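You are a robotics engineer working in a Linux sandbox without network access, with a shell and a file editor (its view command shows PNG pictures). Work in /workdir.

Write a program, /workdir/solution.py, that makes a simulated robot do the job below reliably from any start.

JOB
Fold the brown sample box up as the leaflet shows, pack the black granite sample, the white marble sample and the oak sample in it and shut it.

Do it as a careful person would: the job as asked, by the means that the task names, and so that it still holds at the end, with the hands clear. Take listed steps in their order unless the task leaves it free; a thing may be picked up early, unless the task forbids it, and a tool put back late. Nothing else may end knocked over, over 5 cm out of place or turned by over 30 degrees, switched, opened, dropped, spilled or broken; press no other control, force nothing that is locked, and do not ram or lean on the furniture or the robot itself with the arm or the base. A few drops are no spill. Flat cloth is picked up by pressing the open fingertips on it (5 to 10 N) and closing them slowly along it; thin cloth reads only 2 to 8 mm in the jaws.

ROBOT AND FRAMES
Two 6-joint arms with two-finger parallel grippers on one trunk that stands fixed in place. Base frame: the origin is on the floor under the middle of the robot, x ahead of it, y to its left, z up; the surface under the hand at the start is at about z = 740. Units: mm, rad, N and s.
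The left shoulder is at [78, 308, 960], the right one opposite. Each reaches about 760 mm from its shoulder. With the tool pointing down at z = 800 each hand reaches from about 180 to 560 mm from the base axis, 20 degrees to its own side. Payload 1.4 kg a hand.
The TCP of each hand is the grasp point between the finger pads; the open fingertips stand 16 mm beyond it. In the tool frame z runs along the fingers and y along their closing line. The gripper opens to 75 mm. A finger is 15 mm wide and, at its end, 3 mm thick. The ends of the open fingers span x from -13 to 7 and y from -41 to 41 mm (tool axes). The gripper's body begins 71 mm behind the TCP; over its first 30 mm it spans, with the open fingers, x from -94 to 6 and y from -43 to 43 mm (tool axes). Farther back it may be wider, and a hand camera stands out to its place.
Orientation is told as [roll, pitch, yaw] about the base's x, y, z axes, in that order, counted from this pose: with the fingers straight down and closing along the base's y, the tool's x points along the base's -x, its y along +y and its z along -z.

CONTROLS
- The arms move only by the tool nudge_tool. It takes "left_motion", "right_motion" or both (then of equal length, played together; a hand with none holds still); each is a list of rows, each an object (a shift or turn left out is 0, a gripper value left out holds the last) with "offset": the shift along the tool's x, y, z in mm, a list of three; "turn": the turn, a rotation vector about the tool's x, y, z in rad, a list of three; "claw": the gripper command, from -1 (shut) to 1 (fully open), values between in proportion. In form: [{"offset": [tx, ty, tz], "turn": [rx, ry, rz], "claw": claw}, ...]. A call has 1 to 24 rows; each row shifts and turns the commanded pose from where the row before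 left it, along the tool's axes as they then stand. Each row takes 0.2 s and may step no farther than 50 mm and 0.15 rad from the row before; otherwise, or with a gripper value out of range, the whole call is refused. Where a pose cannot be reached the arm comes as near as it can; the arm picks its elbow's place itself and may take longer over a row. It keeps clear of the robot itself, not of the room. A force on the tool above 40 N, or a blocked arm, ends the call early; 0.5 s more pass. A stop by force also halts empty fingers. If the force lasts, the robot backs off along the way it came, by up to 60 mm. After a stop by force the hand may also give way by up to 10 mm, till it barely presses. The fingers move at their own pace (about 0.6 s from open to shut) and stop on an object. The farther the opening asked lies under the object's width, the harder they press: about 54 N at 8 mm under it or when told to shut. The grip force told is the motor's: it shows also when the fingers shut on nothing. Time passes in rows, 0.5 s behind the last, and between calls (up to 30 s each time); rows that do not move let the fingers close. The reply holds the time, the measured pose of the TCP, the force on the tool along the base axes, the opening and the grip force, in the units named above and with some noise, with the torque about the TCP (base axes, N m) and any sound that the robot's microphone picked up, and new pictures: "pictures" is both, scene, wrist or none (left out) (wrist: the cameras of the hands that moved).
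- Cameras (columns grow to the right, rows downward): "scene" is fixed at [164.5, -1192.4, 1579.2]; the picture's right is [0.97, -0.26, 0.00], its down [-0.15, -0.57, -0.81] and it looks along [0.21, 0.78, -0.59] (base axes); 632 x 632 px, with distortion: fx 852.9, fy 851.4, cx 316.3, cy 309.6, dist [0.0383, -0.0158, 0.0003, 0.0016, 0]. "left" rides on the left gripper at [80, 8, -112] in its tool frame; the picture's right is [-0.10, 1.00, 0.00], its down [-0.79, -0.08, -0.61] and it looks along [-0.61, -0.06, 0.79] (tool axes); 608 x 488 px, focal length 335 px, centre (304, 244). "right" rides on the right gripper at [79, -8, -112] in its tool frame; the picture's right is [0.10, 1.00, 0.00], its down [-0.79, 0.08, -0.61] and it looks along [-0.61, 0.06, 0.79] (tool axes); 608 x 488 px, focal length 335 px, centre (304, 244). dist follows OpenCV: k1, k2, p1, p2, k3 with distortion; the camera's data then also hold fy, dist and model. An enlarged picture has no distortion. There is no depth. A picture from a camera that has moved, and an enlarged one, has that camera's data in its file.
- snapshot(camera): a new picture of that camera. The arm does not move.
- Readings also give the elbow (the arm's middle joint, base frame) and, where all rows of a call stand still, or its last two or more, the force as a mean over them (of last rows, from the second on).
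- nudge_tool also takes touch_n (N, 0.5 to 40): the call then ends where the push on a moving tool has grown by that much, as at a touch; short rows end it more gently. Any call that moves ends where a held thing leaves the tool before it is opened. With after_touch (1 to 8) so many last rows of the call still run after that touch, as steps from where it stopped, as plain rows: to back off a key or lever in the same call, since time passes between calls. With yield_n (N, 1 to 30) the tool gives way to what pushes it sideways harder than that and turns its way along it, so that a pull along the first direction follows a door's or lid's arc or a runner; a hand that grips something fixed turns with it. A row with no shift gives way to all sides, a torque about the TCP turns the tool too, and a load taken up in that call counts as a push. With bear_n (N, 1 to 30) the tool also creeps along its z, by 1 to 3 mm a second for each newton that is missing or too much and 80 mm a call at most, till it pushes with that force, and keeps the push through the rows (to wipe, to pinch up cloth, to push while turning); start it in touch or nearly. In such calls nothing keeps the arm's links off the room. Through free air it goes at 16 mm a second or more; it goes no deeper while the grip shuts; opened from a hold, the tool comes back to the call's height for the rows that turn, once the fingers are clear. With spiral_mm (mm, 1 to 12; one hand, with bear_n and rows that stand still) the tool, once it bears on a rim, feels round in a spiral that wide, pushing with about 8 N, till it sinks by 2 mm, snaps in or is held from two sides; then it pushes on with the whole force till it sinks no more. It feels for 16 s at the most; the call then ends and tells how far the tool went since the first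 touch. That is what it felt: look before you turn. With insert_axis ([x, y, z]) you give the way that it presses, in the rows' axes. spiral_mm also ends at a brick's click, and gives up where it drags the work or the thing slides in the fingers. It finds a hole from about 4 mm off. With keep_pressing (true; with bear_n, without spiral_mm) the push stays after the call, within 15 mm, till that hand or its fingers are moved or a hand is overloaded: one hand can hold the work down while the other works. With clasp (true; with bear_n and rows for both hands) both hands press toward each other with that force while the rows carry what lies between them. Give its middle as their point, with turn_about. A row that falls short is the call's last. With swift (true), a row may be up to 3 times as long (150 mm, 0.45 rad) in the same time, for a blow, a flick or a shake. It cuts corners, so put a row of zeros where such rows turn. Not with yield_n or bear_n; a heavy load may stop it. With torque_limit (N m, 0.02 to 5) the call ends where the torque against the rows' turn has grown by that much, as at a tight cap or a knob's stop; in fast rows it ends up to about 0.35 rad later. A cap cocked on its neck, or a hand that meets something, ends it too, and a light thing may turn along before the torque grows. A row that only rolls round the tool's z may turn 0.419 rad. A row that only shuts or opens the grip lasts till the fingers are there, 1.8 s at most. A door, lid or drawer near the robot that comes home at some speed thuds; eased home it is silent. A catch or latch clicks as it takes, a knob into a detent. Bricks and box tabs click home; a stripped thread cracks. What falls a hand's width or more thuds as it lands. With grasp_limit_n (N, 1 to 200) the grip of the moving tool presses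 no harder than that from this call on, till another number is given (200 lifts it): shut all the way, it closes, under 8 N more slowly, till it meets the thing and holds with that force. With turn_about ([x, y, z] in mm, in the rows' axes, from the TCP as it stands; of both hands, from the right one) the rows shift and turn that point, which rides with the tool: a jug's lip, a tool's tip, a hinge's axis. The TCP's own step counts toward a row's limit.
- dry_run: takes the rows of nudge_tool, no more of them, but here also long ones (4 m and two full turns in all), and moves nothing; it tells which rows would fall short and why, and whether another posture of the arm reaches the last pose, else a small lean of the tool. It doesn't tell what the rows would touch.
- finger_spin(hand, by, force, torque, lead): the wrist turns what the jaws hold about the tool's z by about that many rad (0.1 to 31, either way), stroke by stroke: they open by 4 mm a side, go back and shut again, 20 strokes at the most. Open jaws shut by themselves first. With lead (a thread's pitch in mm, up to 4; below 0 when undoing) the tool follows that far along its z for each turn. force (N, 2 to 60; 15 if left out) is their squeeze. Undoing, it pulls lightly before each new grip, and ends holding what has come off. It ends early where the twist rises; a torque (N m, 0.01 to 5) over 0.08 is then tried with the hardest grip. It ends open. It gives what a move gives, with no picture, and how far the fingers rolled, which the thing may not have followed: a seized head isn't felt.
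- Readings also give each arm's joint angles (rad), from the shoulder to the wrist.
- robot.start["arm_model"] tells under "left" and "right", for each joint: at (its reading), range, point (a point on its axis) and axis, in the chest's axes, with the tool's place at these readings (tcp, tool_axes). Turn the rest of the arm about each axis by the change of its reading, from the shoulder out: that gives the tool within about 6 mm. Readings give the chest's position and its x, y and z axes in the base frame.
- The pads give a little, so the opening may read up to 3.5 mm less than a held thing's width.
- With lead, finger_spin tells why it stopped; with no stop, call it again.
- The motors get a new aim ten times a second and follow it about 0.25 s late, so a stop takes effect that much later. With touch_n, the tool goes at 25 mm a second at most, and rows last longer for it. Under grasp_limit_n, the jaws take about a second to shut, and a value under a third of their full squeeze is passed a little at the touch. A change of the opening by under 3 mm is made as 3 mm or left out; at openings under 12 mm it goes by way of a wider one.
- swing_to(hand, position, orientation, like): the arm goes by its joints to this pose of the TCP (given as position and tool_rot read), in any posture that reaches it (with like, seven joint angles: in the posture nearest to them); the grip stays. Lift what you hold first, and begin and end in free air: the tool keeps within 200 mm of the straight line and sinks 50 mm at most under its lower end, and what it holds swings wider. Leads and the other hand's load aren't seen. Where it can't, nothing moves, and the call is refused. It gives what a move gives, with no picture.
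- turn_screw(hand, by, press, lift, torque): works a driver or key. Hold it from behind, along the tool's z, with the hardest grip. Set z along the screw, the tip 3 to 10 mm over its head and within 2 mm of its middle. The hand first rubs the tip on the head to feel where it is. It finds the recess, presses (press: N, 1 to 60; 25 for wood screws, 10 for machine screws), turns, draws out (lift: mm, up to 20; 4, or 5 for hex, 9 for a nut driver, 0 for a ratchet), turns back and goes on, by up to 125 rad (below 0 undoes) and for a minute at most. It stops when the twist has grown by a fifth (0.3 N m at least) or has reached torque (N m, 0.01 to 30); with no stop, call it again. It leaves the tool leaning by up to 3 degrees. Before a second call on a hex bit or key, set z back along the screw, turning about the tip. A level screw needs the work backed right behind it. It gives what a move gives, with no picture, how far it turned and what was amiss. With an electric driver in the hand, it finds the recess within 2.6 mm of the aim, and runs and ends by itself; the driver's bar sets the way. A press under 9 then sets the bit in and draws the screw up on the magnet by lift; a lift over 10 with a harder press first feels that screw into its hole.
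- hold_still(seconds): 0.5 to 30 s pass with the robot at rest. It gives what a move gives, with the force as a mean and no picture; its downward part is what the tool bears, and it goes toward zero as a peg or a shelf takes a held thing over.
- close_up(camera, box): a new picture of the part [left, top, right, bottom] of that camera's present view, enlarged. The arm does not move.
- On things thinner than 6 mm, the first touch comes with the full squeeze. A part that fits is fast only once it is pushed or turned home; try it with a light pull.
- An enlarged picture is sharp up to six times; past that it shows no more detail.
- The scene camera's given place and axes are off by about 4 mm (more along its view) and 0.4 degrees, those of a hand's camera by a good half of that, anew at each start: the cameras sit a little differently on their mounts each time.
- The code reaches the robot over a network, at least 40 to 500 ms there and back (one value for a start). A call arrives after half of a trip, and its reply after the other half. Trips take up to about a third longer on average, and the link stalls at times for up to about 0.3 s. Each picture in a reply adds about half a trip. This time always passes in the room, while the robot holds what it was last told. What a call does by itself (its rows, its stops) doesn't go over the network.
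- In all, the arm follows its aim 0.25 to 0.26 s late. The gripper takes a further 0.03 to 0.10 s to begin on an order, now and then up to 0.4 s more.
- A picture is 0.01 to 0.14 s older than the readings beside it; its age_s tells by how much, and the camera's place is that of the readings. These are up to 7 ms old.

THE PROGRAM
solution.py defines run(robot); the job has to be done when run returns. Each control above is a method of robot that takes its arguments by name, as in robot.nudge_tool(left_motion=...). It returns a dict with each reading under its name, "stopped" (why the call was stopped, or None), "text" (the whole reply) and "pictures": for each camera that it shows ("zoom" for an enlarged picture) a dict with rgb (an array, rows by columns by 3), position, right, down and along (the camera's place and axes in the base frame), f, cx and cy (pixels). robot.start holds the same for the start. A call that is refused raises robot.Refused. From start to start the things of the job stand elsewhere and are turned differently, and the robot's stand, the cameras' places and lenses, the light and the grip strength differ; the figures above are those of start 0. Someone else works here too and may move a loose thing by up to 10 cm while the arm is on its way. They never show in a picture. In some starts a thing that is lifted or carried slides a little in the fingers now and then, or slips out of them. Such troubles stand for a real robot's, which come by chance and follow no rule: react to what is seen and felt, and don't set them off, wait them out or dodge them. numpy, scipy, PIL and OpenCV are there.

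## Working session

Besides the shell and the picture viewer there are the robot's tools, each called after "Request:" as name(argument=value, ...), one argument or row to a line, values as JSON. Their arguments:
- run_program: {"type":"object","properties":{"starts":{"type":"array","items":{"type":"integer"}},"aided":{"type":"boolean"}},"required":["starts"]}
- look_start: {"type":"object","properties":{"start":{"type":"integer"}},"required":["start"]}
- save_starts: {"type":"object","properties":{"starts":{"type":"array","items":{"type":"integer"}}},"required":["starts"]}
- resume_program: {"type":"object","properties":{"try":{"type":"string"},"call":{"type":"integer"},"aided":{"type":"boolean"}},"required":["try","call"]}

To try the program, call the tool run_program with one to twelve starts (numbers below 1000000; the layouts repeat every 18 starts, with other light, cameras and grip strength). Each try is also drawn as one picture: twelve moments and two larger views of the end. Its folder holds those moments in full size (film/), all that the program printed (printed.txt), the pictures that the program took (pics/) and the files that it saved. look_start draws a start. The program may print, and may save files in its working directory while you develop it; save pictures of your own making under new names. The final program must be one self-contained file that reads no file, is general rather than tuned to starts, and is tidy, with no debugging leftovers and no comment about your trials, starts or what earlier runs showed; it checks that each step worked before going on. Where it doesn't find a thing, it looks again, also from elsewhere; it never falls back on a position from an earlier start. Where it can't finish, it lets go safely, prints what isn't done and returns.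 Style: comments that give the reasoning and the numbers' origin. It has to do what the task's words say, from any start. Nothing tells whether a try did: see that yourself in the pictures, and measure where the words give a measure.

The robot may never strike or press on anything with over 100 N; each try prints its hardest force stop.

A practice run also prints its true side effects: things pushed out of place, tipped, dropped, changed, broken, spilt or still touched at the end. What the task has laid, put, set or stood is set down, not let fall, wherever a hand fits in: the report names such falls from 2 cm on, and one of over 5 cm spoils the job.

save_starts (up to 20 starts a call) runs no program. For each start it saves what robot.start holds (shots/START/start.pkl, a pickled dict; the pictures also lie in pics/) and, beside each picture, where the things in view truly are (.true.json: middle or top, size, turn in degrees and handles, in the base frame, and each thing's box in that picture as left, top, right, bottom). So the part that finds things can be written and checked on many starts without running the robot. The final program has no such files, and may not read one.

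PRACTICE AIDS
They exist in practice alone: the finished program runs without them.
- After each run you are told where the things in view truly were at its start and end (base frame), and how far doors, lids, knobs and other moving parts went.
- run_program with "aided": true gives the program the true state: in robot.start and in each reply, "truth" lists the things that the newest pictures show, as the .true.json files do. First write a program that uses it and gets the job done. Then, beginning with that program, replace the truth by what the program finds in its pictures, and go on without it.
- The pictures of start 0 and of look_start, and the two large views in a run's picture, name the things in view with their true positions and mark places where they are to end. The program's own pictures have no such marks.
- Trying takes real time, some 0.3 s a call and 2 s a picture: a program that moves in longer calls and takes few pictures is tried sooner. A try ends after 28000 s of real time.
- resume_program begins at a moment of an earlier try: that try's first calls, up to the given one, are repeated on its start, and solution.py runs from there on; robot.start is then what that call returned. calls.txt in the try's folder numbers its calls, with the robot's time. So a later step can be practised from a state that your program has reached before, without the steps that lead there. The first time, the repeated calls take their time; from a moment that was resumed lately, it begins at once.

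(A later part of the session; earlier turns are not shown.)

```bash
cd /workdir && cat src/n_pack.py src/w_flow.py src/g_room.py
```

```text
# ---------------------------------------------------------------- packing
PLACES = [(38, 24), (-38, 24), (0, -41)]


def seek_sample(rig, kind):
    """Look for a sample where it was lost, and then at one spot of the table after another."""
    spots = GRID[50:90:20, 40:140:20].reshape(-1, 3)
    spots, blocks = spots[look_up(rig.firm, spots) > -30], rig.box.blocks()
    for spot in [rig.lost_at, *spots[np.argsort(np.linalg.norm(spots - rig.lost_at, axis=1))]]:
        h, views = HANDS[int(spot[1] < -100)], []
        for _ in range(2):
            views += look_from(rig, h, viewpoints(rig, h, spot, (280, 450), blocks, 55)[:4], blocks)
        pose = find_sample(views, kind, around(spot, 224), TABLE + BOARD / 2) if views else None
        if pose is not None:
            return pose
    raise Failed("the %s sample isn't to be seen" % kind)


def lies_in(box, sample):
    return sample is not None and (np.abs((sample - box.pose)[:2] @ box.R[:2, :2]) < (75, 65)).all()


def set_down(rig, h, over, put, blocks):
    """Carry what the hand holds over a place and lower it till it bears. Gives how much higher the hand stays than asked."""
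    arm = rig.arms[h]
    withdraw(rig, h, 85)
    rig.travel(h, arm.ik(*above(arm, *over, 0))[0], blocks=blocks)
    arm.learn()
    if arm.width > 40:
        rig.go(h, *put, step=10)
    return rig.error(h)[2]


def pack(rig, box, kind):
    place = PLACES[SAMPLES.index(kind)]
    sample = rig.samples.pop(kind) if kind in rig.samples else seek_sample(rig, kind)
    rig.lost_at = A([*sample[:2], TABLE])
    if lies_in(box, sample):
        yield 0
        rig.done.add(kind + " sample")
        return

    def poses(across, tilt, flip, end):
        R = leaning(Rz(sample[2] + 90 * across) @ EY, 0, tilt, flip)
        R1 = Rz(box.pose[2] + 180 * end - sample[2]) @ R
        p = A([*sample[:2], TABLE + 3 + lowest(R)])
        return [(p + 85 * EZ, R), (p, R), (box.at(*place, 80), R1), (box.at(*place, 1 + lowest(R)), R1)]
    options = [(across, tilt * flip, flip, end) for across in (0, 1) for tilt in range(-40, 11, 10) for flip in (1, -1) for end in (0, 1)]
    cost, h, option, q = choose(rig, options, poses, lambda across, tilt, flip, end: 25 * across + 0.5 * abs(tilt), 60, near=box.blocks())
    yield cost
    arm = rig.arms[h]
    clear_of(rig, h, q, box.blocks())
    reach(rig, {h: (*poses(*option)[0], 1)}, box.blocks())
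    seen = find_sample([View(rig, h)], kind, around(sample, 112))
    if seen is None:
        raise Moved
    seen[2] -= 180 * round((seen[2] - sample[2]) / 180)
    if np.linalg.norm(seen - sample) > 20:
        rig.samples[kind] = seen
        raise Moved
    sample = seen
    high, take, over, put = poses(*option)
    rig.go(h, take[0] + 38 * EZ, take[1], step=15)
    arm.learn()
    rig.go(h, *take, step=6)
    rig.go(h, take[0] + (rig.error(h)[2] + 4) * EZ, take[1])
    rig.play({h: [(arm.aim, -1, None)]}, rest=3, grasp_limit_n=200)
    if not 44 < arm.width < 64:
        raise Failed("the %s sample isn't in the jaws" % kind)
    rig.lost_at = (take[0] + put[0]) / 2
    inside = set_down(rig, h, over, put, box.blocks()) < 23
    if not inside:
        set_down(rig, h, high, take, box.blocks())
    if arm.width < 40:
        raise Failed("the %s sample has slipped out" % kind)
    rig.lost_at = arm.tip()
    rig.play({h: [(arm.aim, claw_of(arm.width + 10), None)]})
    withdraw(rig, h, 110)
    if not inside:
        raise Failed("the %s sample doesn't go down into the box" % kind)
    if lies_in(box, find_sample([View(rig, h)], kind, around(put[0], 28), TABLE + CARD)):
        rig.done.add(kind + " sample")
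    glance(rig, h, {})


# ---------------------------------------------------------------- the job
def look_round(rig, aside):
    """Find the blank from on high and calibrate the arms on it. Gives the high views and all views, if they agree."""
    high = {}
    for h in HANDS[::-1]:
        arm = rig.arms[h]
        arm.cal, arm.cast = 0 * arm.cal, 0 * arm.cast
        high[h] = high_views(rig, h, aside)
        if not high[h]:
            return None
        arm.cast = colour_cast(high[h])
        for view in high[h]:
            view.place()
    overview = high["left"] + high["right"]
    box = find_blank(overview)
    if box is None:
        return None
    views = overview + [view for h in HANDS for view in close_views(rig, h, box, high[h])]
    for rough in (True, False):
        box, fitting = calibrate(rig, views, box, rough)
    rig.box = box
    return (overview, views) if all(sum(view.arm.name == h for view in fitting) >= 7 for h in HANDS) else None


def survey(rig):
    found = next(filter(None, (look_round(rig, aside) for aside in (0, -15, 15, -35))), None)
    if not found:
        raise Failed("the flat box isn't to be seen")
    overview, views = found
    rig.leaflet = find_leaflet(views)
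    map_table(rig, views, rig.box)
    rig.lost_at = rig.box.o
    for kind in SAMPLES:
        places = around(rig.lost_at, 280) if rig.samples else GRID[(rig.clear < 20) & (rig.firm > -50)][::2, :2]
        pose = find_sample(overview, kind, places) if len(places) else None
        if pose is not None:
            rig.samples[kind], rig.lost_at = pose, A([*pose[:2], TABLE])


def open_steps(rig):
    """What is still to do, in the leaflet's order: (what, where it can be done, the move and its arguments)."""
    steps = [(side, stroke_job(side), stroke, side, 160, 12, 79) for side in SIDES]
    steps += [(ear, EARS_JOB, fold_ear, ear) for ear in EARS]
    steps += [("upright near side", upright_job("near side"), set_upright, "near side")]
    steps += [("top", stroke_job("top"), stroke, "top", 90, 1, 12.5)]
    steps += [("upright far side", upright_job("far side"), set_upright, "far side")]
    steps = [] if rig.clicked else steps + [("front wall", ROLL_JOB, roll_front)]
    steps += [(wing, stroke_job(wing), stroke, wing, 158, 8, 85) for wing in WINGS]
    steps += [("flap", stroke_job("flap"), stroke, "flap", 90, 1, 22)]
    steps += [("back wall", lambda *at: LID_JOB(*at) + pack_job()(*at), raise_lid)]
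    steps += [(kind + " sample", pack_job(), pack, kind) for kind in SAMPLES]
    steps += [("lid", LID_JOB, shut_lid)]
    done = rig.done | {"upright " + side for side in SIDES if rig.box.angles[side] > 78.5}
    return [step for step in steps if step[0] not in done]


def do_step(rig, steps, moves):
    """The first of the steps, or the move of the box that it needs first. Tells whether it was such a move."""
    what, where, move, *arguments = steps[0]
    box, stuck = rig.box, rig.setbacks % 4 == 3 and not moves
    doing, goal = move(rig, box, *arguments), box.pose
    cost = next(doing)
    if (where(rig, box.pose[None])[0] > 10 or cost > 45 or stuck) and moves < 2 and "back wall" not in rig.done:
        goal = site(rig, box, where, lambda b: next(move(rig, b, *arguments)), list(dict.fromkeys(step[1] for step in steps))[1:4],
                    max(box.angles.values()) > 65, stuck)
    shifting = (goal != box.pose).any()
    if shifting:
        doing = carry(rig, box, goal)
        cost = next(doing)
    if cost > AWKWARD * (1 + rig.setbacks / 2):
        raise Failed("it is out of reach")
    next(doing, None)
    return shifting


def let_go(rig):
    """Take the push off both hands before the jaws open, or a finger that slips off would strike the table."""
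    low = {h: arm for h, arm in rig.arms.items() if arm.height() < 70}
    for h, arm in low.items():
        if not arm.synced:
            rig.anchor(h)
    for h, arm in sorted(low.items(), key=lambda item: -item[1].height()):
        rig.play({h: [(arm.ik(*arm.true())[0], claw_of(min(75, arm.width)), None)]}, rest=2)
        rig.play({h: [(arm.aim, claw_of(min(75, arm.width + 22)), None)]}, rest=2, grasp_limit_n=200)
        withdraw(rig, h, 120)


PATIENCE = 12


def work(rig):
    upset, moves, setbacks, furthest = False, 0, collections.Counter(), collections.Counter()
    while steps := open_steps(rig):
        what = steps[0][0]
        rig.setbacks = setbacks[what]
        if rig.setbacks == PATIENCE:
            raise Failed("%d tries in a row failed" % PATIENCE)
        try:
            if upset:
                let_go(rig)
                look(rig, rig.box, rig.loose, HANDS)
                upset = False
                continue
            if do_step(rig, steps, moves):
                moves += 1
                continue
        except Moved:
            pass
        except (Failed, ValueError) as trouble:
            print("%s: %s" % (what, trouble))
            upset = True
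        gained = what in rig.done or rig.box.angles.get(what, 0) > furthest[what] + 6
        if gained:
            furthest[what] = rig.box.angles.get(what, 0)
        setbacks[what], moves = 0 if gained else setbacks[what] + 1, 0


def finish(rig):
    for attempt in range(3):
        try:
            let_go(rig)
            for h in HANDS:
                park(rig, h, rig.box.blocks() if rig.box else [])
            return
        except Failed as trouble:
            print("drawing back: %s" % trouble)


# ---------------------------------------------------------------- the table and what stands on it
CELL, CORNER, CELLS = 10.0, A([-200.0, -900.0]), (110, 160)
GRID = np.stack([*np.meshgrid(*(CORNER[i] + CELL * np.arange(CELLS[i]) for i in (0, 1)), indexing="ij"), np.full(CELLS, TABLE)], -1)


def depth_map(inside):
    """How far each cell of the table's plane lies inside a region (below 0: outside)."""
    a, b = (cv2.distanceTransform(m.astype(np.uint8), cv2.DIST_L2, 5) for m in (inside, ~inside))
    return CELL * (a - b - 0.5 * np.sign(a - b))


def look_up(field, P):
    return map_coordinates(field, np.moveaxis((P[..., :2] - CORNER) / CELL, -1, 0), order=1, mode="nearest")


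def rectangle(half_x, half_y, step):
    """Points round a rectangle about the origin, and their outward normals."""
    P, N = [], []
    for axis, (along, across) in enumerate(((half_x, half_y), (half_y, half_x))):
        for side in (1, -1):
            normal = side * np.eye(3)[1 - axis]
            for t in np.linspace(-0.8, 0.8, round(2 * along / step)):
                P.append(t * along * np.eye(3)[axis] + across * normal)
                N.append(normal)
    return A(P), A(N)


def colour_field(view, kind):
    """+1 where a picture has the colour of a kind of thing, -1 where it hasn't, 0 where it can't tell."""
    light = view.light / np.percentile(view.light[view.open > 0], 70)
    if kind == "oak":
        return np.clip((view.warmth - 0.73) / 0.08, -1, light > 0.5) * view.open
    grey, dark = (np.abs(view.warmth) < 0.25) & ~view.table, light < 0.6
    return np.where(grey, 2.0 * dark - 1 if kind == "black" else ~dark, -1) * view.open


def find_leaflet(views):
    """Blocks for the leaflet: a white board, 420 mm wide, that leans back from its foot to a height of 265 mm."""
    P, N = rectangle(80, 210, 10)
    lean = Ry(-64)
    P, N = (P[N[:, 0] < 1] + 80 * EX) @ lean.T + TABLE * EZ, N[N[:, 0] < 1] @ lean.T
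    pose, score = search([(view, colour_field(view, "white"), P, N) for view in views],
                         pose_grid(range(300, 900, 30), range(-600, 601, 30), range(-60, 61, 10)), 28, 200)
    foot, R = A([*pose[:2], TABLE]), Rz(pose[2])
    return [block(foot + R @ lean @ [150, 0, -50], [150, 210, 50], R @ lean)] if score > len(P) else []


SAMPLES = ("black", "white", "oak")
SAMPLE_HALF, SAMPLE_THICK, BOARD = (30, 25), 20, 12


def find_sample(views, kind, places, foot=TABLE + BOARD):
    """Pose of a sample near one of the places (x, y; 14 mm apart), or None."""
    P, N = rectangle(*SAMPLE_HALF, 6)
    low, top = P + foot * EZ, P + (foot + SAMPLE_THICK) * EZ
    fields = [(view, colour_field(view, kind)) for view in views]
    pose = search([(*pair, np.vstack([low, top]), np.vstack([N, N])) for pair in fields],
                  np.vstack([np.c_[places, np.full(len(places), turn)] for turn in range(0, 180, 30)]), 11, 45)[0]
    rings = placed(pose[None], A([top - 6 * N, (low + top) / 2 + 16 * N]))[0]
    in_sight = sum(view.at(view.open, rings).mean(1) for view in views)
    inside, outside = sum(view.at(field, rings).mean(1) for view, field in fields) / (in_sight + 1e-6)
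    return pose if in_sight[0] > 0.6 and inside > 0.4 and outside < -0.3 else None


def around(centre, radius):
    places = pose_grid(*[np.arange(-radius, radius + 1, 14)] * 2)
    return centre[:2] + places[np.linalg.norm(places, axis=1) <= radius]


def map_table(rig, views, box):
    """Where the table is firm (within its edges) and where it is clear of other things."""
    def morph(mask, how, size):
        return cv2.morphologyEx(mask.astype(np.uint8), how, np.ones((size, size), np.uint8))
    # Glare turns the table pure white, so such pixels tell nothing.
    seen = sum(view.at((view.open > 0) & (view.table | (view.light < 259)), GRID).astype(int) for view in views)
    bare = sum(view.at(view.table, GRID).astype(int) for view in views) > 0.3 * seen
    blank = np.zeros(CELLS, np.uint8)
    for name, panel in PANELS.items():
        corners = A([box.on(name, *corner)[1::-1] for corner in panel.outline])
        cv2.fillPoly(blank, [np.round((corners - CORNER[::-1]) / CELL).astype(np.int32)], 1)
    beside = morph(blank, cv2.MORPH_DILATE, 3) == 0
    # The near edge is the straight line that best parts table from floor.
    x, y = GRID[..., 0], GRID[..., 1]
    votes = np.where(bare, 1, -1) * (seen > 0) * beside * (np.abs(y) < 600)
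    bare &= max((x > at + slope * y for at, slope in pose_grid(range(350, -1, -10), np.arange(-0.2, 0.21, 0.02))), key=lambda side: votes[side].sum())
    labels = cv2.connectedComponents(morph(morph(morph(bare, cv2.MORPH_OPEN, 2) * bare | blank, cv2.MORPH_CLOSE, 3), cv2.MORPH_OPEN, 3))[1]
    bare = labels == np.bincount(labels[blank > 0]).argmax()
    firm = np.zeros_like(blank)
    cv2.fillConvexPoly(firm, cv2.convexHull(np.argwhere(bare & beside)[:, ::-1].astype(np.int32)), 1)
    rig.firm = depth_map(firm > 0)
    rig.clear = depth_map(morph(firm * ~bare * (x > 180), cv2.MORPH_OPEN, 5) == 0)
```

```bash
cd /workdir && cat src/h_track.py src/k_stance.py src/l_site.py
```

```text
# ---------------------------------------------------------------- keeping track of the box
SLACK = np.r_[1.5, 1.5, 1.5, np.radians([0.4, 0.4, 0.4])]
OWN_SLACK = np.r_[0.3, 0.3, 1.5, np.radians([0.3, 0.3, 0.1])]


def spread_of(loose, pose=(10, 10, 3)):
    return np.r_[pose, [(loose[name][1] - loose[name][0]) / 4 if name in loose else 1.0 for name in NAMES]]


def agreement(views, box, panels):
    """How well the pictures show these panels' edges, and how much brown the whole box covers (25 pixels count as an edge point)."""
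    score = 0
    for view in views:
        shape = np.zeros_like(view.open)
        for origin, axes, panel in zip(box.origins, box.axes, PANELS.values()):
            cv2.fillConvexPoly(shape, view.project(origin + panel.outline @ axes[:, :2].T).astype(np.int32), 1)
        score += Edges(view, box, panels).support().sum() + cv2.mean(view.card, shape)[0] * cv2.countNonZero(shape) / 25
    return score


def outline_share(view, box):
    """The share of the box's outline against the table that a picture shows where it should be."""
    e = Edges(view, box)
    hits = e.support()[e.seen & ~e.backed] > 0
    return (hits.sum() + 4) / (len(hits) + 5)


def fit_from(views, box, loose, reach, capture):
    """The box as the pictures show it, if it has slid by up to reach and its loose creases {name: (from, to)} have moved."""
    for view in views:
        view.p, view.R = view.home
    wide = [name for name in loose if np.ptp(loose[name]) > 45]
    known = ~MOVES_WITH[:, [NAMES.index(name) for name in wide]].any(1)
    step = max(6, reach / 8)
    shifts, turns = np.arange(-reach, reach + 1, step), np.linspace(-1, 1, 2 * int(reach / step) + 1) * reach / 3
    pose = search(outline_parts(views, box, known), box.pose + pose_grid(shifts, shifts, turns), step, 150)[0]
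    box = refine(views, Box(pose, box.angles), spread_of({}), [SLACK] * len(views), np.geomspace(capture, 3, 4).round(), known)[0]
    chained = [(PANELS[name].parent, name) for name in wide if PANELS[name].parent in wide]
    for names in chained + [(name,) for name in loose] * min(2, len(loose)):
        angles = pose_grid(*(np.arange(loose[name][0], loose[name][1] + 1, 3 if len(names) == 1 else 7) for name in names))
        box = max((box.folded(dict(zip(names, each))) for each in angles), key=lambda b: agreement(views, b, MOVES_WITH[:, NAMES.index(names[0])]))
    return refine(views, box, spread_of(loose), [SLACK] * len(views), (4, 3, 2.5, 2.5))[0]


def fit_box(views, expected, loose):
    """The best of several fits that search ever more widely, and the share of its outline that each picture shows."""
    fits = []
    for reach, capture, good in ((24, 6, 0.93), (48, 12, 0.85), (120, 9, 0.5), (240, 12, 0)):
        box = fit_from(views, expected, loose, reach, capture)
        fits.append((box, [outline_share(view, box) for view in views], [(view.p, view.R) for view in views]))
        if min(fits[-1][1]) > good:
            break
    box, shares, cameras = max(fits, key=lambda fit: sum(fit[1]))
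    for view, camera in zip(views, cameras):
        view.p, view.R = camera
    return box, shares


def information(camera, box):
    """What a picture tells of the box's pose and creases, given that the camera's own place is a little uncertain."""
    e = Edges(camera, box)
    J, K = (part / (2.5 * e.noise()[:, None]) for part in e.slopes())
    return J.T @ J - J.T @ K @ np.linalg.solve(K.T @ K + np.diag(SLACK ** -2), K.T @ J)


def doubt(H, loose):
    """How many times over the box is less well known than is needed: 1.5 mm, 0.6 degrees, and 1.5 degrees at a crease."""
    sigma = np.sqrt(np.diag(np.linalg.inv(H + np.diag(spread_of(loose) ** -2))))
    return np.log(np.maximum(1, sigma / np.r_[1.5, 1.5, 0.6, [1.5] * len(NAMES)])).sum()


def best_view(rig, box, views, loose):
    """A picture (in a list) from where it adds most to the others, for the least travel."""
    H = sum(information(view, box) for view in views)
    target = np.mean([box.o] + [box.on(name, PANELS[name].length / 2) for name in loose], axis=0)
    still = [name for name, moves in zip(NAMES, MOVES_WITH[:, [NAMES.index(name) for name in loose]].any(1)) if not moves]
    blocks = box.blocks() + [part for t in np.linspace(0, 1, 5)
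                             for part in box.folded({name: np.interp(t, (0, 1), loose[name]) for name in loose}).blocks(still)]
    options = []
    for h, arm in rig.arms.items():
        q = viewpoints(rig, h, target, (230, 400), blocks, 55)
        way = (np.abs(q - arm.aim) * PACE).max(1) + 500 * (rig.gap(h, q, 75, fixed=False) < 20)
        for k in np.argsort(way * rig.rng.uniform(0.3, 1, len(q)))[:25]:
            camera = Camera(rig, h, q[k])
            alike = any(np.linalg.norm(camera.p - view.p) < 100 for view in views)
            options.append((doubt(H + information(camera, box), loose) + way[k] / 1500 + alike, h, q[k]))
    for cost, h, q in sorted(options, key=lambda option: option[0])[:6]:
        for view in look_from(rig, h, [q], blocks):
            return [view]
    return []


def look(rig, expected, loose, hands=()):
    """Find out how the box stands after a move that should have left it as expected."""
    fixed = LATCHED if rig.clicked else {}
    rig.box = expected = expected.folded(fixed)
    rig.loose = loose = {name: limits for name, limits in loose.items() if name not in fixed}
    box, views, shares = expected, [View(rig, h) for h in hands], [0]
    for attempt in range(4):
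        views += best_view(rig, box, views, loose)
        if len(views) > 1:
            box, shares = fit_box(views, expected, loose)
            if min(shares) > 0.85 and doubt(sum(information(view, box) for view in views), loose) < 0.3 + 0.6 * len(loose):
                break
            if attempt and np.mean(shares) < 0.85:
                loose = {name: (max(0, angle - 22), angle + 22) for name, angle in expected.angles.items()
                         if name != "base" and name not in fixed} | loose
            if np.mean(shares) < 0.6:
                box = expected
    if np.mean(shares) < 0.6:
        raise Failed("the box isn't to be seen as it should be")
    rig.box, rig.loose = Box(box.pose, expected.angles | {name: max(0, box.angles[name]) for name in loose}), {}
    return rig.box


def glance(rig, h, loose):
    """A last look from the hand that hovers over its work: it finds the box as that hand's own fingers will meet it."""
    view = View(rig, h)
    box = refine([view], rig.box, spread_of({}, (2, 2, 0.5)), [OWN_SLACK], (12, 8, 5, 3, 2.5))[0]
    if outline_share(view, box) < 0.7 and not rig.rechecked:
        before = rig.box.pose
        rig.rechecked = np.linalg.norm((look(rig, rig.box, {}, [h]).pose - before) * [1, 1, 3]) < 6
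        raise Moved
    rig.rechecked, rig.loose = False, loose
    rig.box = Box(box.pose, rig.box.angles)
    return rig.box


# ---------------------------------------------------------------- choosing how to stand
# Points along the four edges of the shut fingers from the tips up (measured in close-ups).
SHUT_FINGERS = A([(x, side * np.interp(d, [0, 26, 65], [3, 6.3, 20]), -d)
                  for d in np.arange(0, 50, 0.5) for x in (6.5, -6.2 - 0.87 * d) for side in (1, -1)])


def lowest(R):
    """How far the middle of the fingertips stands over their lowest corner."""
    return 6.4 * np.abs(R[..., 2, 0]) + 3 * np.abs(R[..., 2, 1])


def against(box, name, u, v, R):
    """Where the shut fingertips are when they lie behind (u, v) of a panel and touch its outer face or its edge."""
    panel = PANELS[name]
    P = SHUT_FINGERS @ np.swapaxes(R, -1, -2) @ box.frames[name][1] + [u, v, 0]
    behind = (P[..., 0] <= panel.length) & (P[..., 1] >= panel.lo[1]) & (P[..., 1] <= panel.hi[1])
    return box.on(name, u, v, -CARD / 2) - (P[..., 2] * behind).max(-1)[..., None] * box.frames[name][1][:, 2]


def strain(rig, h, q, room, width, blocks=(), near=(), press=0):
    """Cost of arm postures: joints near their limits, a nearly straight elbow, and little room to the body, the table and the panels."""
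    floor = block([0, 0, TABLE - 50], [2000, 2000, 50])
    gap = np.minimum(rig.gap(h, q, width, (), blocks), rig.gap(h, q, width, (), [floor, *near], fingers=False))
    if press:
        gap = np.minimum(gap, rig.gap(h, rig.arms[h].pressing(q, press), width, ()) + 5)
    return (400 * np.maximum(0, 0.2 - room) + 2000 * np.maximum(0, 0.03 - room) + 70 * np.maximum(0, 1 - q[..., 2])
            + 2 * np.maximum(0, 15 - gap) + 20 * np.maximum(0, 3 - gap))


AWKWARD = 100


def whim(rig, n):
    """A little chance in the costs of n options, which grows with each setback: what has failed is then tried another way."""
    return 5 * min(rig.setbacks, 4) * rig.rng.uniform(0, 1, n)


def stance(rig, path, tools, own, spots, blocks, near, width=0.0, hold_width=60.0):
    """Choose the hand that works, which of the ways (path and tools, with their own costs) it takes, and where and how the other holds.

    blocks are kept clear of the working fingers too, near only of the rest of that hand.
    """
    spot, turn, tilt = pose_grid(range(len(spots)), range(0, 360, 15), (-30, -15, 0, 15, 30)).T
    Rh = rots(EZ, turn) @ rots(EY, tilt) @ DOWN
    ph = spots[spot.astype(int)] + lowest(Rh)[:, None] * EZ
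    # The holding fingers stand 30 mm to either side: card that overhangs the table would tip up under them.
    footing = 4 * np.maximum(0, 50 - look_up(rig.firm, ph)) + 2 * np.maximum(0, 65 - look_up(rig.clear, ph))
    own, best = own + whim(rig, len(own)), (math.inf,)
    for h in HANDS:
        arm, mate = rig.arms[h], rig.arms[other(h)]
        q, room = arm.ik(path, tools)
        ways = np.argsort(own + 400 * np.maximum(0, 0.2 - room.min(1)))[:80]
        q, cost = q[ways], own[ways] + strain(rig, h, q[ways], room[ways], width, blocks, near).max(1)
        qh, room = mate.ik(ph, Rh)
        holds = np.flatnonzero(room >= min(0.1, room.max()))
        hold = (footing + 0.3 * np.abs(tilt))[holds] + strain(rig, mate.name, qh[holds], room[holds], hold_width, [*blocks, *near], press=16)
        qh = A([qh[holds], mate.pressing(qh[holds], 16)])
        for i in np.argsort(cost)[:40]:
            fair, crowded = np.flatnonzero(cost[i] + hold < best[0]), np.zeros(len(holds))
            for posture in q[i]:
                if len(fair):
                    gap = rig.gap(mate.name, qh[:, fair], hold_width, [(posture, width)], fixed=False).min(0)
                    crowded[fair] = np.maximum(crowded[fair], 0.5 * np.maximum(0, 40 - gap) + 20 * np.maximum(0, 10 - gap))
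                    fair = fair[cost[i] + hold[fair] + crowded[fair] < best[0]]
            if len(fair):
                k = fair[np.argmin((hold + crowded)[fair])]
                best = cost[i] + hold[k] + crowded[k], h, ways[i], (ph[holds[k]], Rh[holds[k]])
    return best


def patch(box, name, us, vs):
    """Places on a flat panel for the holding hand."""
    return A([box.on(name, u, v, CARD / 2) for u in us for v in vs])


def leaning(e, lean, tilt, flip):
    """Jaws closing along e; the tool's top leans toward e by lean, and about e by tilt."""
    return rv(cross(EZ, e) * math.radians(lean)) @ rv(e * math.radians(tilt)) @ np.c_[cross(e * flip, -EZ), e * flip, -EZ]


def choose(rig, options, poses, cost, width, blocks=(), near=(), hands=HANDS, press=0, lift=0):
    """The hand and the option whose poses strain the arm least."""
    table = [poses(*option) for option in options]
    p, R = A([[p for p, R in row] for row in table]), A([[R for p, R in row] for row in table])
    if lift:
        p, R = np.concatenate([p, p[:, [0, -1]] + lift * EZ], 1), np.concatenate([R, R[:, [0, -1]]], 1)
    own, best = A([cost(*option) for option in options]) + whim(rig, len(options)), None
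    for h in hands:
        q, room = rig.arms[h].ik(p, R)
        total = own + strain(rig, h, q, room, width, blocks, near, press).max(1)
        if best is None or total.min() < best[0]:
            best = total.min(), h, options[total.argmin()], q[total.argmin()]
    return best


# ---------------------------------------------------------------- where to work
def footprint(box):
    return np.vstack([np.linspace(box.on(name, *a), box.on(name, *b), 2 + int(np.linalg.norm(b - a) / 30))[1:]
                      for name, panel in PANELS.items() for a, b in zip(panel.outline, np.roll(panel.outline, 1, 0))])


def job(hands, table, own, feet, press=0):
    """What a job costs for a stack of poses of the box. table: for each way to do it, the tool's poses in the box's frame."""
    def cost(rig, poses):
        p = placed(poses, A([[p for p, R in row] for row in table]))
        R = np.einsum("bij,okjl->bokil", rots(EZ, poses[:, 2]), A([[R for p, R in row] for row in table]))
        best = np.full(len(poses), 500.0)
        for h in hands:
            q, room = rig.arms[h].ik(p, R)
            rough = own + 400 * np.maximum(0, 0.2 - room).max(-1)
            fair = np.nonzero(rough < np.minimum(70, rough.min(1, keepdims=True) + 15))
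            np.minimum.at(best, fair[0], own[fair[1]] + strain(rig, h, q[fair], room[fair], 70, press=press).max(-1))
        return best + 3 * np.maximum(0, 15 - look_up(rig.firm, placed(poses, feet)).min(1))
    return cost


def stroke_job(name):
    o, Rp = Box([0, 0, 0]).frames[name]
    e = Rp[:, 0]
    options = [(v, tilt, flip) for v in (-15, 15) for tilt in (-10, 0, 10) for flip in (1, -1)]
    table = [[(o + v * Rp[:, 1] - 20 * e + flip * R[:, 1] * w / 2 + 2 * EZ, R)
              for R, w in ((leaning(e, 4, tilt, flip), 75), (leaning(e, -42, tilt, flip), 50))] for v, tilt, flip in options]
    return job(HANDS, table, A([0.9 * abs(tilt) for v, tilt, flip in options]), A([o - 35 * e, o - 10 * e]), 20)


def upright_job(side):
    box = Box([0, 0, 0], {side: 80})
    table = [[(p + lift * EZ, R) for lift in (0, 55)] for p, R in (wall_grip(box, side, -3, *grip) for grip in GRIPS)]
    return job(HANDS, table, A([0.3 * abs(tilt) for v, tilt, flip in GRIPS]), A([[0, 0, TABLE]]))


def pack_job():
    options = [(tilt * flip, flip) for tilt in (0, -20) for flip in (1, -1)]
    table = [[(A([*place, TABLE + z]), leaning(EY, 0, *o)) for place, z in zip(PLACES, (10, 80, 80))] for o in options]
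    return job(["left"], table, A([0.5 * abs(tilt) for tilt, flip in options]), A([[0, 0, TABLE]]))


def both_hands(x, y, turn, skew=(0, 0)):
    """A job for two hands: the ranges of the box's pose in which stance() finds room for both arms."""
    def cost(rig, poses):
        lo, hi = A([x, y, turn]).T
        skewed = poses - np.outer((poses[:, :2] - [350, 0]) @ skew, EZ)
        feet = placed(poses, pose_grid((-65, 65), (-80, 80), [TABLE]))
        return (np.abs(skewed - np.clip(skewed, lo, hi)) @ [1, 1, 3] + 0.07 * np.maximum(0, -80 - poses[:, 1])
                + 3 * np.maximum(0, 10 - look_up(rig.firm, feet).min(1)))
    return cost


EARS_JOB = both_hands((350, 390), (-205, 30), (-11, -4), (0, 0.035))
ROLL_JOB = both_hands((290, 415), (-200, 60), (6, 14), (0.1, -0.03))
LID_JOB = both_hands((320, 430), (-200, 75), (0, 12))


def site(rig, box, job, effort, later, turn, elsewhere):
    """The pose of the box, not far from its present one, from which a job (and if cheaply, the later ones) is best done."""
    edge = footprint(Box([0, 0, 0], box.angles))
    now = look_up(rig.clear, placed(box.pose[None], edge)).min()

    def ranked(d):
        d = np.vstack([np.zeros(3), d if turn else d[d[:, 2] == 0]])
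        cost = 0.03 * np.linalg.norm(d * [1, 1, 3], axis=1) + 8 * d.any(1) + 40 * elsewhere * (np.linalg.norm(d * [1, 1, 3], axis=1) < 30)
        for t in (1, 0.75, 0.5, 0.25):
            way = placed(box.pose + t * d, edge)
            cost = cost + 3 * np.maximum(0, 50 - look_up(rig.firm, way.mean(1)))
            cost = cost + 2 * np.maximum(0, (15 if t == 1 else min(now, 8)) - look_up(rig.clear, way).min(1)) * d.any(1)
            d, cost = d[cost < cost.min() + 60], cost[cost < cost.min() + 60]
        for weight, limit, each in [(1, 500, job)] + [(0.3, 30, each) for each in later]:
            cost = cost + weight * np.minimum(each(rig, box.pose + d), limit)
            keep = np.argsort(cost)[:600]
            d, cost = d[keep], cost[keep]
        return d, cost
    coarse = ranked(pose_grid(range(-180, 181, 20), range(-360, 361, 30), np.arange(-90, 91, 7.5)))[0]
    fine = coarse[:4, None] + pose_grid((-10, 0, 10), range(-20, 21, 10), (-2.5, 0, 2.5))
    tried = []
    for d, cost in zip(*ranked(np.vstack([coarse[:200], *fine]))):
        if len(tried) == 20 or tried and cost > min(tried)[0]:
            break
        if all(np.linalg.norm((d - before) * [1, 1, 4]) > 22 for total, *before in tried):
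            tried.append((cost + max(0, effort(Box(box.pose + d, box.angles)) - 30), *d))
    return box.pose + min(tried)[1:]
```

```bash
cd /workdir && cat src/x_dev.py && cat dev/lib.py && cat dev/ed.py && cat dev/pry.py && cp -r src src_v14
```

```text
# ---------------------------------------------------------------- dev helpers
import pickle, time, traceback, glob, os
np.set_printoptions(precision=1, suppress=True, linewidth=200)
TRUE_NAME = {n: n.replace("far", "left").replace("near", "right") for n in PANELS}
TRUE_NAME.update({"front": "front wall", "top": "wall top", "inner": "inner wall", "back": "back wall", "flap": "lid flap", "far wing": "left lid wing", "near wing": "right lid wing"})
ABBR = {n: "".join(w[0] for w in n.split()) if " " in n else n for n in PANELS}
class Dev: chunk = 0; calls = 0; truth = {}; t = 0; delta = np.zeros(3); assist = False; looks = 0; stop = None; shown = {}; fresh = set(); rig = None; watch = ()
def log(*a):
    with open("log.txt", "a") as f: print(*a, file=f)
def true_pose():
    b = Dev.truth.get("brown sample box")
    return None if b is None else A([*b["centre"][:2], b["yaw"] % 360 - 180])
def true_angles(fresh=True): return {n: Dev.truth[t]["now"] for n, t in TRUE_NAME.items() if t in (Dev.fresh if fresh else Dev.truth)}
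def brief(d, lim=1.5): return " ".join("%s%.0f" % (ABBR[k], v) for k, v in d.items() if abs(v) > lim)
def take_truth(r):
    if r.get("truth"):
        T = {t["name"].replace("brown sample box ", ""): t for t in r["truth"]}
        Dev.truth.update(T); Dev.fresh = set(T)
_call = Rig.call
def call(self, name, **kw):
    n = len(kw.get("left_motion") or kw.get("right_motion") or ())
    if name == "nudge_tool" and Dev.chunk and n > Dev.chunk:
        for i in range(0, n, Dev.chunk):
            r = call(self, name, **{k: v[i:i + Dev.chunk] if "motion" in k else v for k, v in kw.items()})
            if r["stopped"]: break
        return r
    Dev.calls += 1
    r = _call(self, name, **kw)
    take_truth(r); Dev.t = r.get("t", Dev.t)
    if name == "dry_run":
        if "short" in r["text"]: log("   ! dry", r["text"][:150])
    elif name not in ("snapshot", "close_up"):
        s = "     %d t%.0f %s" % (Dev.calls, Dev.t, "" if name == "nudge_tool" else name[:5])
        for h, arm in self.arms.items():
            if self.box is not None and (h + "_motion" in kw or name == "hold_still" and arm.push is not None):
                p, R = arm.true(); b = self.box
                s += " %s(%.0f,%.0f,%.1f) e(%.0f,%.0f,%.0f) w%.1f g%.0f F%.0f" % (h[0], *(p - b.o) @ b.R, *self.error(h) @ b.R, arm.width, arm.grip, arm.force[2])
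        now = true_angles()
        s += " " + brief({k: v for k, v in now.items() if abs(v - Dev.shown.get(k, 0)) > 1}, -1)
        Dev.shown.update({k: v for k, v in now.items() if abs(v - Dev.shown.get(k, 0)) > 1})
        if self.box is not None and "brown sample box" in Dev.fresh:
            d = true_pose() + Dev.delta - self.box.pose
            if np.abs(d).max() > 3 or Dev.truth["brown sample box"]["tilt"]: s += " box(%.0f,%.0f,%.0f)^%d" % (*(d @ self.box.R)[:2], d[2], Dev.truth["brown sample box"]["tilt"])
        extra = [l[:110] for l in r["text"].split("\n") if not l.startswith(("t:", "left_", "right_", "chest", "left joints", "right joints", "stops so far"))]
        log(s, *["SLIP" if "left the tool" in l else "! " + l for l in extra])
    return r
Rig.call = call
def dump(views):
    return [dict(h=v.arm.name, png=cv2.imencode('.png', v.rgb)[1], f=v.f, centre=v.centre, q=v.q, width=v.width, mate_q=v.mate_q, mate_width=v.mate_width) for v in views]
VIEWS = []
_vinit = View.__init__
def vinit(self, rig, h): _vinit(self, rig, h); VIEWS.append(self); self.truth = true_angles(), true_pose() if "brown sample box" in Dev.fresh else None
View.__init__ = vinit
def keep(kind, rig, views, **kw):
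    Dev.looks += 1
    ang = {k: v for view in views for k, v in view.truth[0].items()}
    pose = ([v.truth[1] + Dev.delta for v in views if v.truth[1] is not None] or [None])[-1]
    pickle.dump(dict(kind=kind, views=dump(views), cal={h: (a.cal, a.cast) for h, a in rig.arms.items()}, angles=ang, pose=pose, things=Dev.truth, **kw), open("v%04d_%s.pkl" % (Dev.calls, kind), "wb"))
    return ang, pose
def wrap(name):
    def deco(f):
        old = globals()[name]
        globals()[name] = lambda *a, **k: f(old, *a, **k)
    return deco
@wrap("look")
def _(old, rig, expected, loose, hands=(), *a, **k):
    n, t = len(VIEWS), time.process_time()
    box = old(rig, expected, loose, hands, *a, **k)
    views = VIEWS[n:]; del VIEWS[n:]
    ang, pose = keep("look", rig, views, expected=(expected.pose, expected.angles), loose=loose, got=(box.pose, box.angles))
    err = {k: box.angles[k] - v for k, v in ang.items()}
    log("  look", Dev.calls, "".join(v.arm.name[0] for v in views), [round(outline_share(v, box), 2).item() for v in views], box.pose, brief({k: box.angles[k] for k in loose}, -1),
        "| err", None if pose is None else box.pose - pose, brief(err, 2.5), "cpu%.1f" % (time.process_time() - t))
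    if Dev.assist:
        bad = pose is not None and np.abs((box.pose - pose) * [1, 1, 3]).max() > 8
        rig.box = Box(pose if bad else box.pose, box.angles | {k: v for k, v in ang.items() if abs(err[k]) > 3})
    return rig.box
@wrap("glance")
def _(old, rig, h, *a):
    n, before = len(VIEWS), rig.box
    try: return old(rig, h, *a)
    finally:
        view = VIEWS[n]; del VIEWS[n:]
        keep("glance", rig, [view], expected=(before.pose, before.angles))
        log("    glance", h[0], rig.box.pose - before.pose, round(outline_share(view, rig.box), 2))
@wrap("find_sample")
def _(old, views, kind, *a, **k):
    pose = old(views, kind, *a, **k)
    t = [t for n, t in Dev.truth.items() if n.startswith(kind)]
    if len(views) < 4: keep("sample", Dev.rig, views, sample=kind, args=a, kw=k)
    log("  sample", kind, pose, t and (t[0]["centre"], t[0]["yaw"] % 180))
    return pose
@wrap("calibrate")
def _(old, rig, views, box, rough):
    box, fitting = old(rig, views, box, rough)
    if true_pose() is not None: Dev.delta = box.pose - true_pose()
    log("  cal", len(views), "".join(v.arm.name[0] for v in fitting), box.pose, Dev.delta)
    return box, fitting
@wrap("stance")
def _(old, *a, **k):
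    r = old(*a, **k); log("    stance", r[1], round(r[0])); return r
@wrap("choose")
def _(old, *a, **k):
    r = old(*a, **k); log("    choose", r[1], round(r[0]), r[2]); return r
@wrap("site")
def _(old, rig, box, job, effort, later, *a):
    r = old(rig, box, job, effort, later, *a); log("  site", box.pose, r, [round(j(rig, p[None])[0]) for p in (box.pose, r) for j in [job]], [round(j(rig, r[None])[0]) for j in later]); return r
class Stop(BaseException): pass
@wrap("do_step")
def _(old, rig, steps, *a):
    VIEWS.clear()
    d = {k: v for k, v in rig.__dict__.items() if k not in ("robot", "arms", "box")}
    pickle.dump((d, (rig.box.pose, rig.box.angles), {h: a.__dict__ for h, a in rig.arms.items()}, (Dev.calls, Dev.delta, Dev.truth)), open("c%04d.pkl" % Dev.calls, "wb"))
    log("STEP", steps[0][0], "call", Dev.calls, "t%.0f" % Dev.t, "setbacks %d" % rig.setbacks * bool(rig.setbacks))
    if Dev.stop and Dev.stop(steps[0][0]): raise Stop
    try: return old(rig, steps, *a)
    except (Failed, Moved) as e: log("  FAILED", repr(e), [f.name for f in traceback.extract_tb(e.__traceback__) if f.name[0] not in "_<"]); raise
def load(robot, path):
    d, box, arms, (Dev.calls, Dev.delta, Dev.truth) = pickle.load(open(path, "rb"))
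    rig = Rig.__new__(Rig); rig.__dict__.update(d); rig.arms = {}
    for h, a in arms.items():
        rig.arms[h] = Arm.__new__(Arm); rig.arms[h].__dict__.update(a)
    rig.robot, rig.box, rig.loose = robot, Box(*box), {}
    rig.__dict__.setdefault("leaflet", d.get("blocks"))
    if not hasattr(rig, "done"):
        a = rig.box.angles
        rig.done = {n for n in (*SIDES, *EARS, *WINGS) if a[n] > 60} | {n for n in ("top", "flap") if a[n] > 9} | {k + " sample" for k in rig.packed}
        rig.done |= {"upright " + n for n in SIDES if a[n] > 79}
        rig.done |= {"back wall"} if a["back"] > 20 else set()
    return rig
def dev_run(robot, checkpoints=()):
    t = time.time(); take_truth(robot.start)
    try:
        if robot.start.get("t", 1) > 0:
            path = min(("/workdir/runs/%s/c%04d.pkl" % c for c in checkpoints), key=lambda p: mismatch(robot, p))
            Dev.rig = rig = load(robot, path)
        else:
            Dev.rig = rig = Rig(robot)
            try: survey(rig)
            finally: keep("survey", rig, VIEWS)
        work(rig)
        finish(rig)
        log("DONE"); print("DONE")
    except Stop: print("stopped")
    except Exception as e:
        log(traceback.format_exc()); print("ERROR", repr(e))
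    log("END real %.0f sim %.0f cpu %.0f" % (time.time() - t, Dev.t, time.process_time()))
def mismatch(robot, path):
    arms = pickle.load(open(path, "rb"))[2]
    for h, pic in robot.start.get("pictures", {}).items():
        if h in arms:
            a = Arm.__new__(Arm); a.__dict__.update(arms[h]); p, R = a.fk(a.q)
            return np.linalg.norm(p + R @ a.cam_p - pic["position"])
    return sum(np.abs(A(robot.start[h + "_joint angles"])[JOINTS] - arms[h]["q"]).sum() for h in HANDS)
import glob,os,sys
os.makedirs('/tmp/smoke',exist_ok=True); os.chdir('/tmp/smoke')
_src=''.join(open(f).read() for f in sorted(glob.glob('/workdir/src/[a-%s]_*.py'%globals().get('UPTO','w'))))
open('/tmp/smoke/all.py','w').write(_src)
exec(compile(_src,'/tmp/smoke/all.py','exec'))
import json,time,pickle
np.set_printoptions(precision=1, suppress=True, linewidth=200)
ABBR = {n: "".join(w[0] for w in n.split()) if " " in n else n for n in PANELS}
def brief(d, lim=1.5): return " ".join("%s%.0f" % (ABBR[k], v) for k, v in d.items() if abs(v) > lim)
class FakeRobot:
    class Refused(Exception): pass
    def __init__(s,n): s.start=pickle.load(open(f'/workdir/shots/{n%36}/start.pkl','rb'))
def make_views(rig,raw):
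    out=[]
    for d in raw:
        v=View.__new__(View); v.__dict__.update(d); v.rgb=cv2.imdecode(d['png'],1); v.arm,v.mate=rig.arms[d['h']],rig.arms[other(d['h'])]; v.place(); out.append(v)
    return out
def start_truth(n): return {t['name']:t for m in (n%18,n%18+18) for f in glob.glob(f'/workdir/shots/{m}/pics/*.true.json') for t in json.load(open(f))['things']}
def overlay(v,box):
    im=v.rgb.copy(); im[v.open==0]=im[v.open==0]//2+A([0,0,60],np.uint8)
    e=Edges(v,box); s=e.support()
    for uv,k,ok,b in zip(e.uv,s,e.seen,e.backed):
        if (ok or k<0) and np.abs(uv).max()<2000: cv2.circle(im,((uv-.5)*8).astype(int),12,((0,0,255) if b else (0,255,0)) if k>0 else (255,0,0),-1,cv2.LINE_AA,3)
    return im
def sheet(ims,cols=4,w=400,name='/workdir/dev/a.png'):
    ims=[cv2.resize(i,(w,w*ims[0].shape[0]//ims[0].shape[1]),interpolation=cv2.INTER_AREA) for i in ims]
    while len(ims)%cols: ims.append(ims[0]*0)
    cv2.imwrite(name,np.vstack([np.hstack(ims[i:i+cols]) for i in range(0,len(ims),cols)])[...,::-1])
def surveys():
    for f in sorted(glob.glob('/workdir/runs/06[57]*/views.pkl')):
        n=int(f.split('start')[1].split('/')[0]); raw,pose=pickle.load(open(f,'rb')); cal,p=pickle.load(open(f.replace('views','cal'),'rb'))
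        rig=Rig(FakeRobot(n))
        for h in HANDS: rig.arms[h].cal,rig.arms[h].cast=cal[h]
        yield n,rig,make_views(rig,raw),Box(p)
def ckpt(path):
    d, box, arms, dev = pickle.load(open(path, "rb"))
    rig = Rig.__new__(Rig); rig.__dict__.update(d); rig.arms = {}
    for h, a in arms.items():
        rig.arms[h] = Arm.__new__(Arm); rig.arms[h].__dict__.update(a)
    rig.box = Box(*box); rig.robot=FakeRobot(0); rig.__dict__.setdefault('leaflet',d.get('blocks'))
    return rig
def kept(path):
    d=pickle.load(open(path,'rb')); c=sorted(glob.glob(os.path.dirname(path)+'/c*.pkl'))
    rig=ckpt(c[0]) if c else Rig(FakeRobot(int(path.split('start')[1].split('/')[0])))
    for h in HANDS: rig.arms[h].cal,rig.arms[h].cast=d['cal'][h]
    return rig,make_views(rig,d['views']),d
def runs(pat): return sorted(glob.glob('/workdir/runs/'+pat))
def scatter(x,y,c,xl,yl,cl,title='',size=450):
    im=np.full((size,size,3),255,np.uint8); f=lambda a,l:(a-l[0])/(l[1]-l[0])
    for l,ax in ((xl,0),(yl,1)):
        st=10**math.floor(math.log10((l[1]-l[0])/2.5)); st*=1 if (l[1]-l[0])/st<12 else 2
        for t in np.arange(math.ceil(l[0]/st)*st,l[1],st):
            p=int(f(t,l)*size)
            if ax==0: cv2.line(im,(p,0),(p,size),(220,220,220)); cv2.putText(im,'%g'%t,(p,size-3),0,0.35,(0,0,0))
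            else: cv2.line(im,(0,size-p),(size,size-p),(220,220,220)); cv2.putText(im,'%g'%t,(0,size-p),0,0.35,(0,0,0))
    col=cv2.applyColorMap((np.clip(f(A(c,float),cl),0,1)*255).astype(np.uint8)[:,None],cv2.COLORMAP_JET)[:,0,::-1]
    for a,b,k in zip(x,y,col): cv2.circle(im,(int(np.clip(f(a,xl),-1,2)*size),size-int(np.clip(f(b,yl),-1,2)*size)),2,k.tolist(),-1)
    cv2.putText(im,title,(40,15),0,0.5,(0,0,0)); return im
def sub(f,a,b,n=1):
    f='/workdir/src/'+[g for g in __import__('os').listdir('/workdir/src') if g.startswith(f+'_')][0]
    s=open(f).read(); assert a in s,(f,a[:60]); open(f,'w').write(s.replace(a,b,n))
def cut(f,a,b,new):
    """replace from a up to (not incl.) b; b None = end of the def/class starting at a"""
    import re
    f='/workdir/src/'+[g for g in __import__('os').listdir('/workdir/src') if g.startswith(f+'_')][0]
    s=open(f).read(); i=s.index(a)
    if b is None:
        m=re.search(r'\n\n\n',s[i:]); j=i+m.start()+1 if m else len(s)
    else: j=s.index(b,i)
    open(f,'w').write(s[:i]+new+s[j:])
import sys,re,glob,collections,numpy as np
sys.path.insert(0,'/workdir/dev'); from lg import blocks
rows=[]
for f in sorted(glob.glob('/workdir/runs/%s/log.txt'%sys.argv[1])):
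    for b in blocks(f):
        m=re.match(r'STEP (far side|near side|far wing|near wing|flap|top) call (\d+)',b[0])
        g=[i for i,l in enumerate(b) if 'glance' in l]
        ch=[l for l in b if 'choose' in l]
        if not m or not g or "'" in ch[-1] or len(b)<g[0]+6: continue
        opt=[float(x) for x in re.findall(r'-?[\d.]+',ch[-1].split('[')[1])]
        if len(opt)!=4: continue
        X=[re.search(r' ([lr])\((.*?)\) e\((.*?)\) w([\d.-]+) g(-?\d+) F(-?\d+)',l) for l in b[g[0]+1:g[0]+5]]
        if not all(X) or float(X[2][6])-float(X[0][6])<12 : continue
        lk=[l for l in b if l.startswith('  look')]
        if not lk: continue
        n={'far side':'fs','near side':'ns','far wing':'fw','near wing':'nw'}.get(m[1],m[1])
        a=re.search(r' %s(-?\d+)'%n,lk[-1].split('|')[0])
        if not a or int(a[1])>45 or int(X[2][5])<8 and float(X[0][4])>74: continue
        v=lambda i,k:[float(x) for x in X[i][k].split(',')]
        rows.append(dict(run=f.split('/')[-2][:3]+'_'+f.split('start')[1].split('/')[0],call=m[2],n=n,h=X[0][1],v=opt[0],tilt=opt[1],flip=opt[2],ok=int(a[1])>4,a=int(a[1]),w0=float(X[0][4]),w=float(X[2][4]),g=int(X[2][5]),F0=int(X[0][6]),F=int(X[2][6]),z1=v(1,2)[2],z=v(2,2)[2],w3=float(X[3][4]),e2=v(2,3),e3=v(3,3),sb=int((re.findall(r'setbacks (\d+)',b[0]) or [0])[0])))
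if __name__=='__main__':
    for key in (('n','h','flip'),('sb',),('g',),('tilt',)):
        d=collections.defaultdict(list)
        for r in rows: d[tuple(r[k] for k in key)].append(r['ok'])
        print(key,' '.join('%s:%d/%d'%(','.join(str(x).replace('.0','') for x in k),sum(v),len(v)) for k,v in sorted(d.items())))
    for r in rows:
        if r['n'] in sys.argv[2:]: print(*[('%g'%r[k] if isinstance(r[k],float) else r[k]) for k in ('run','n','h','flip','tilt','w0','w','g','F','z1','z','w3','a')],end=' | ')
```

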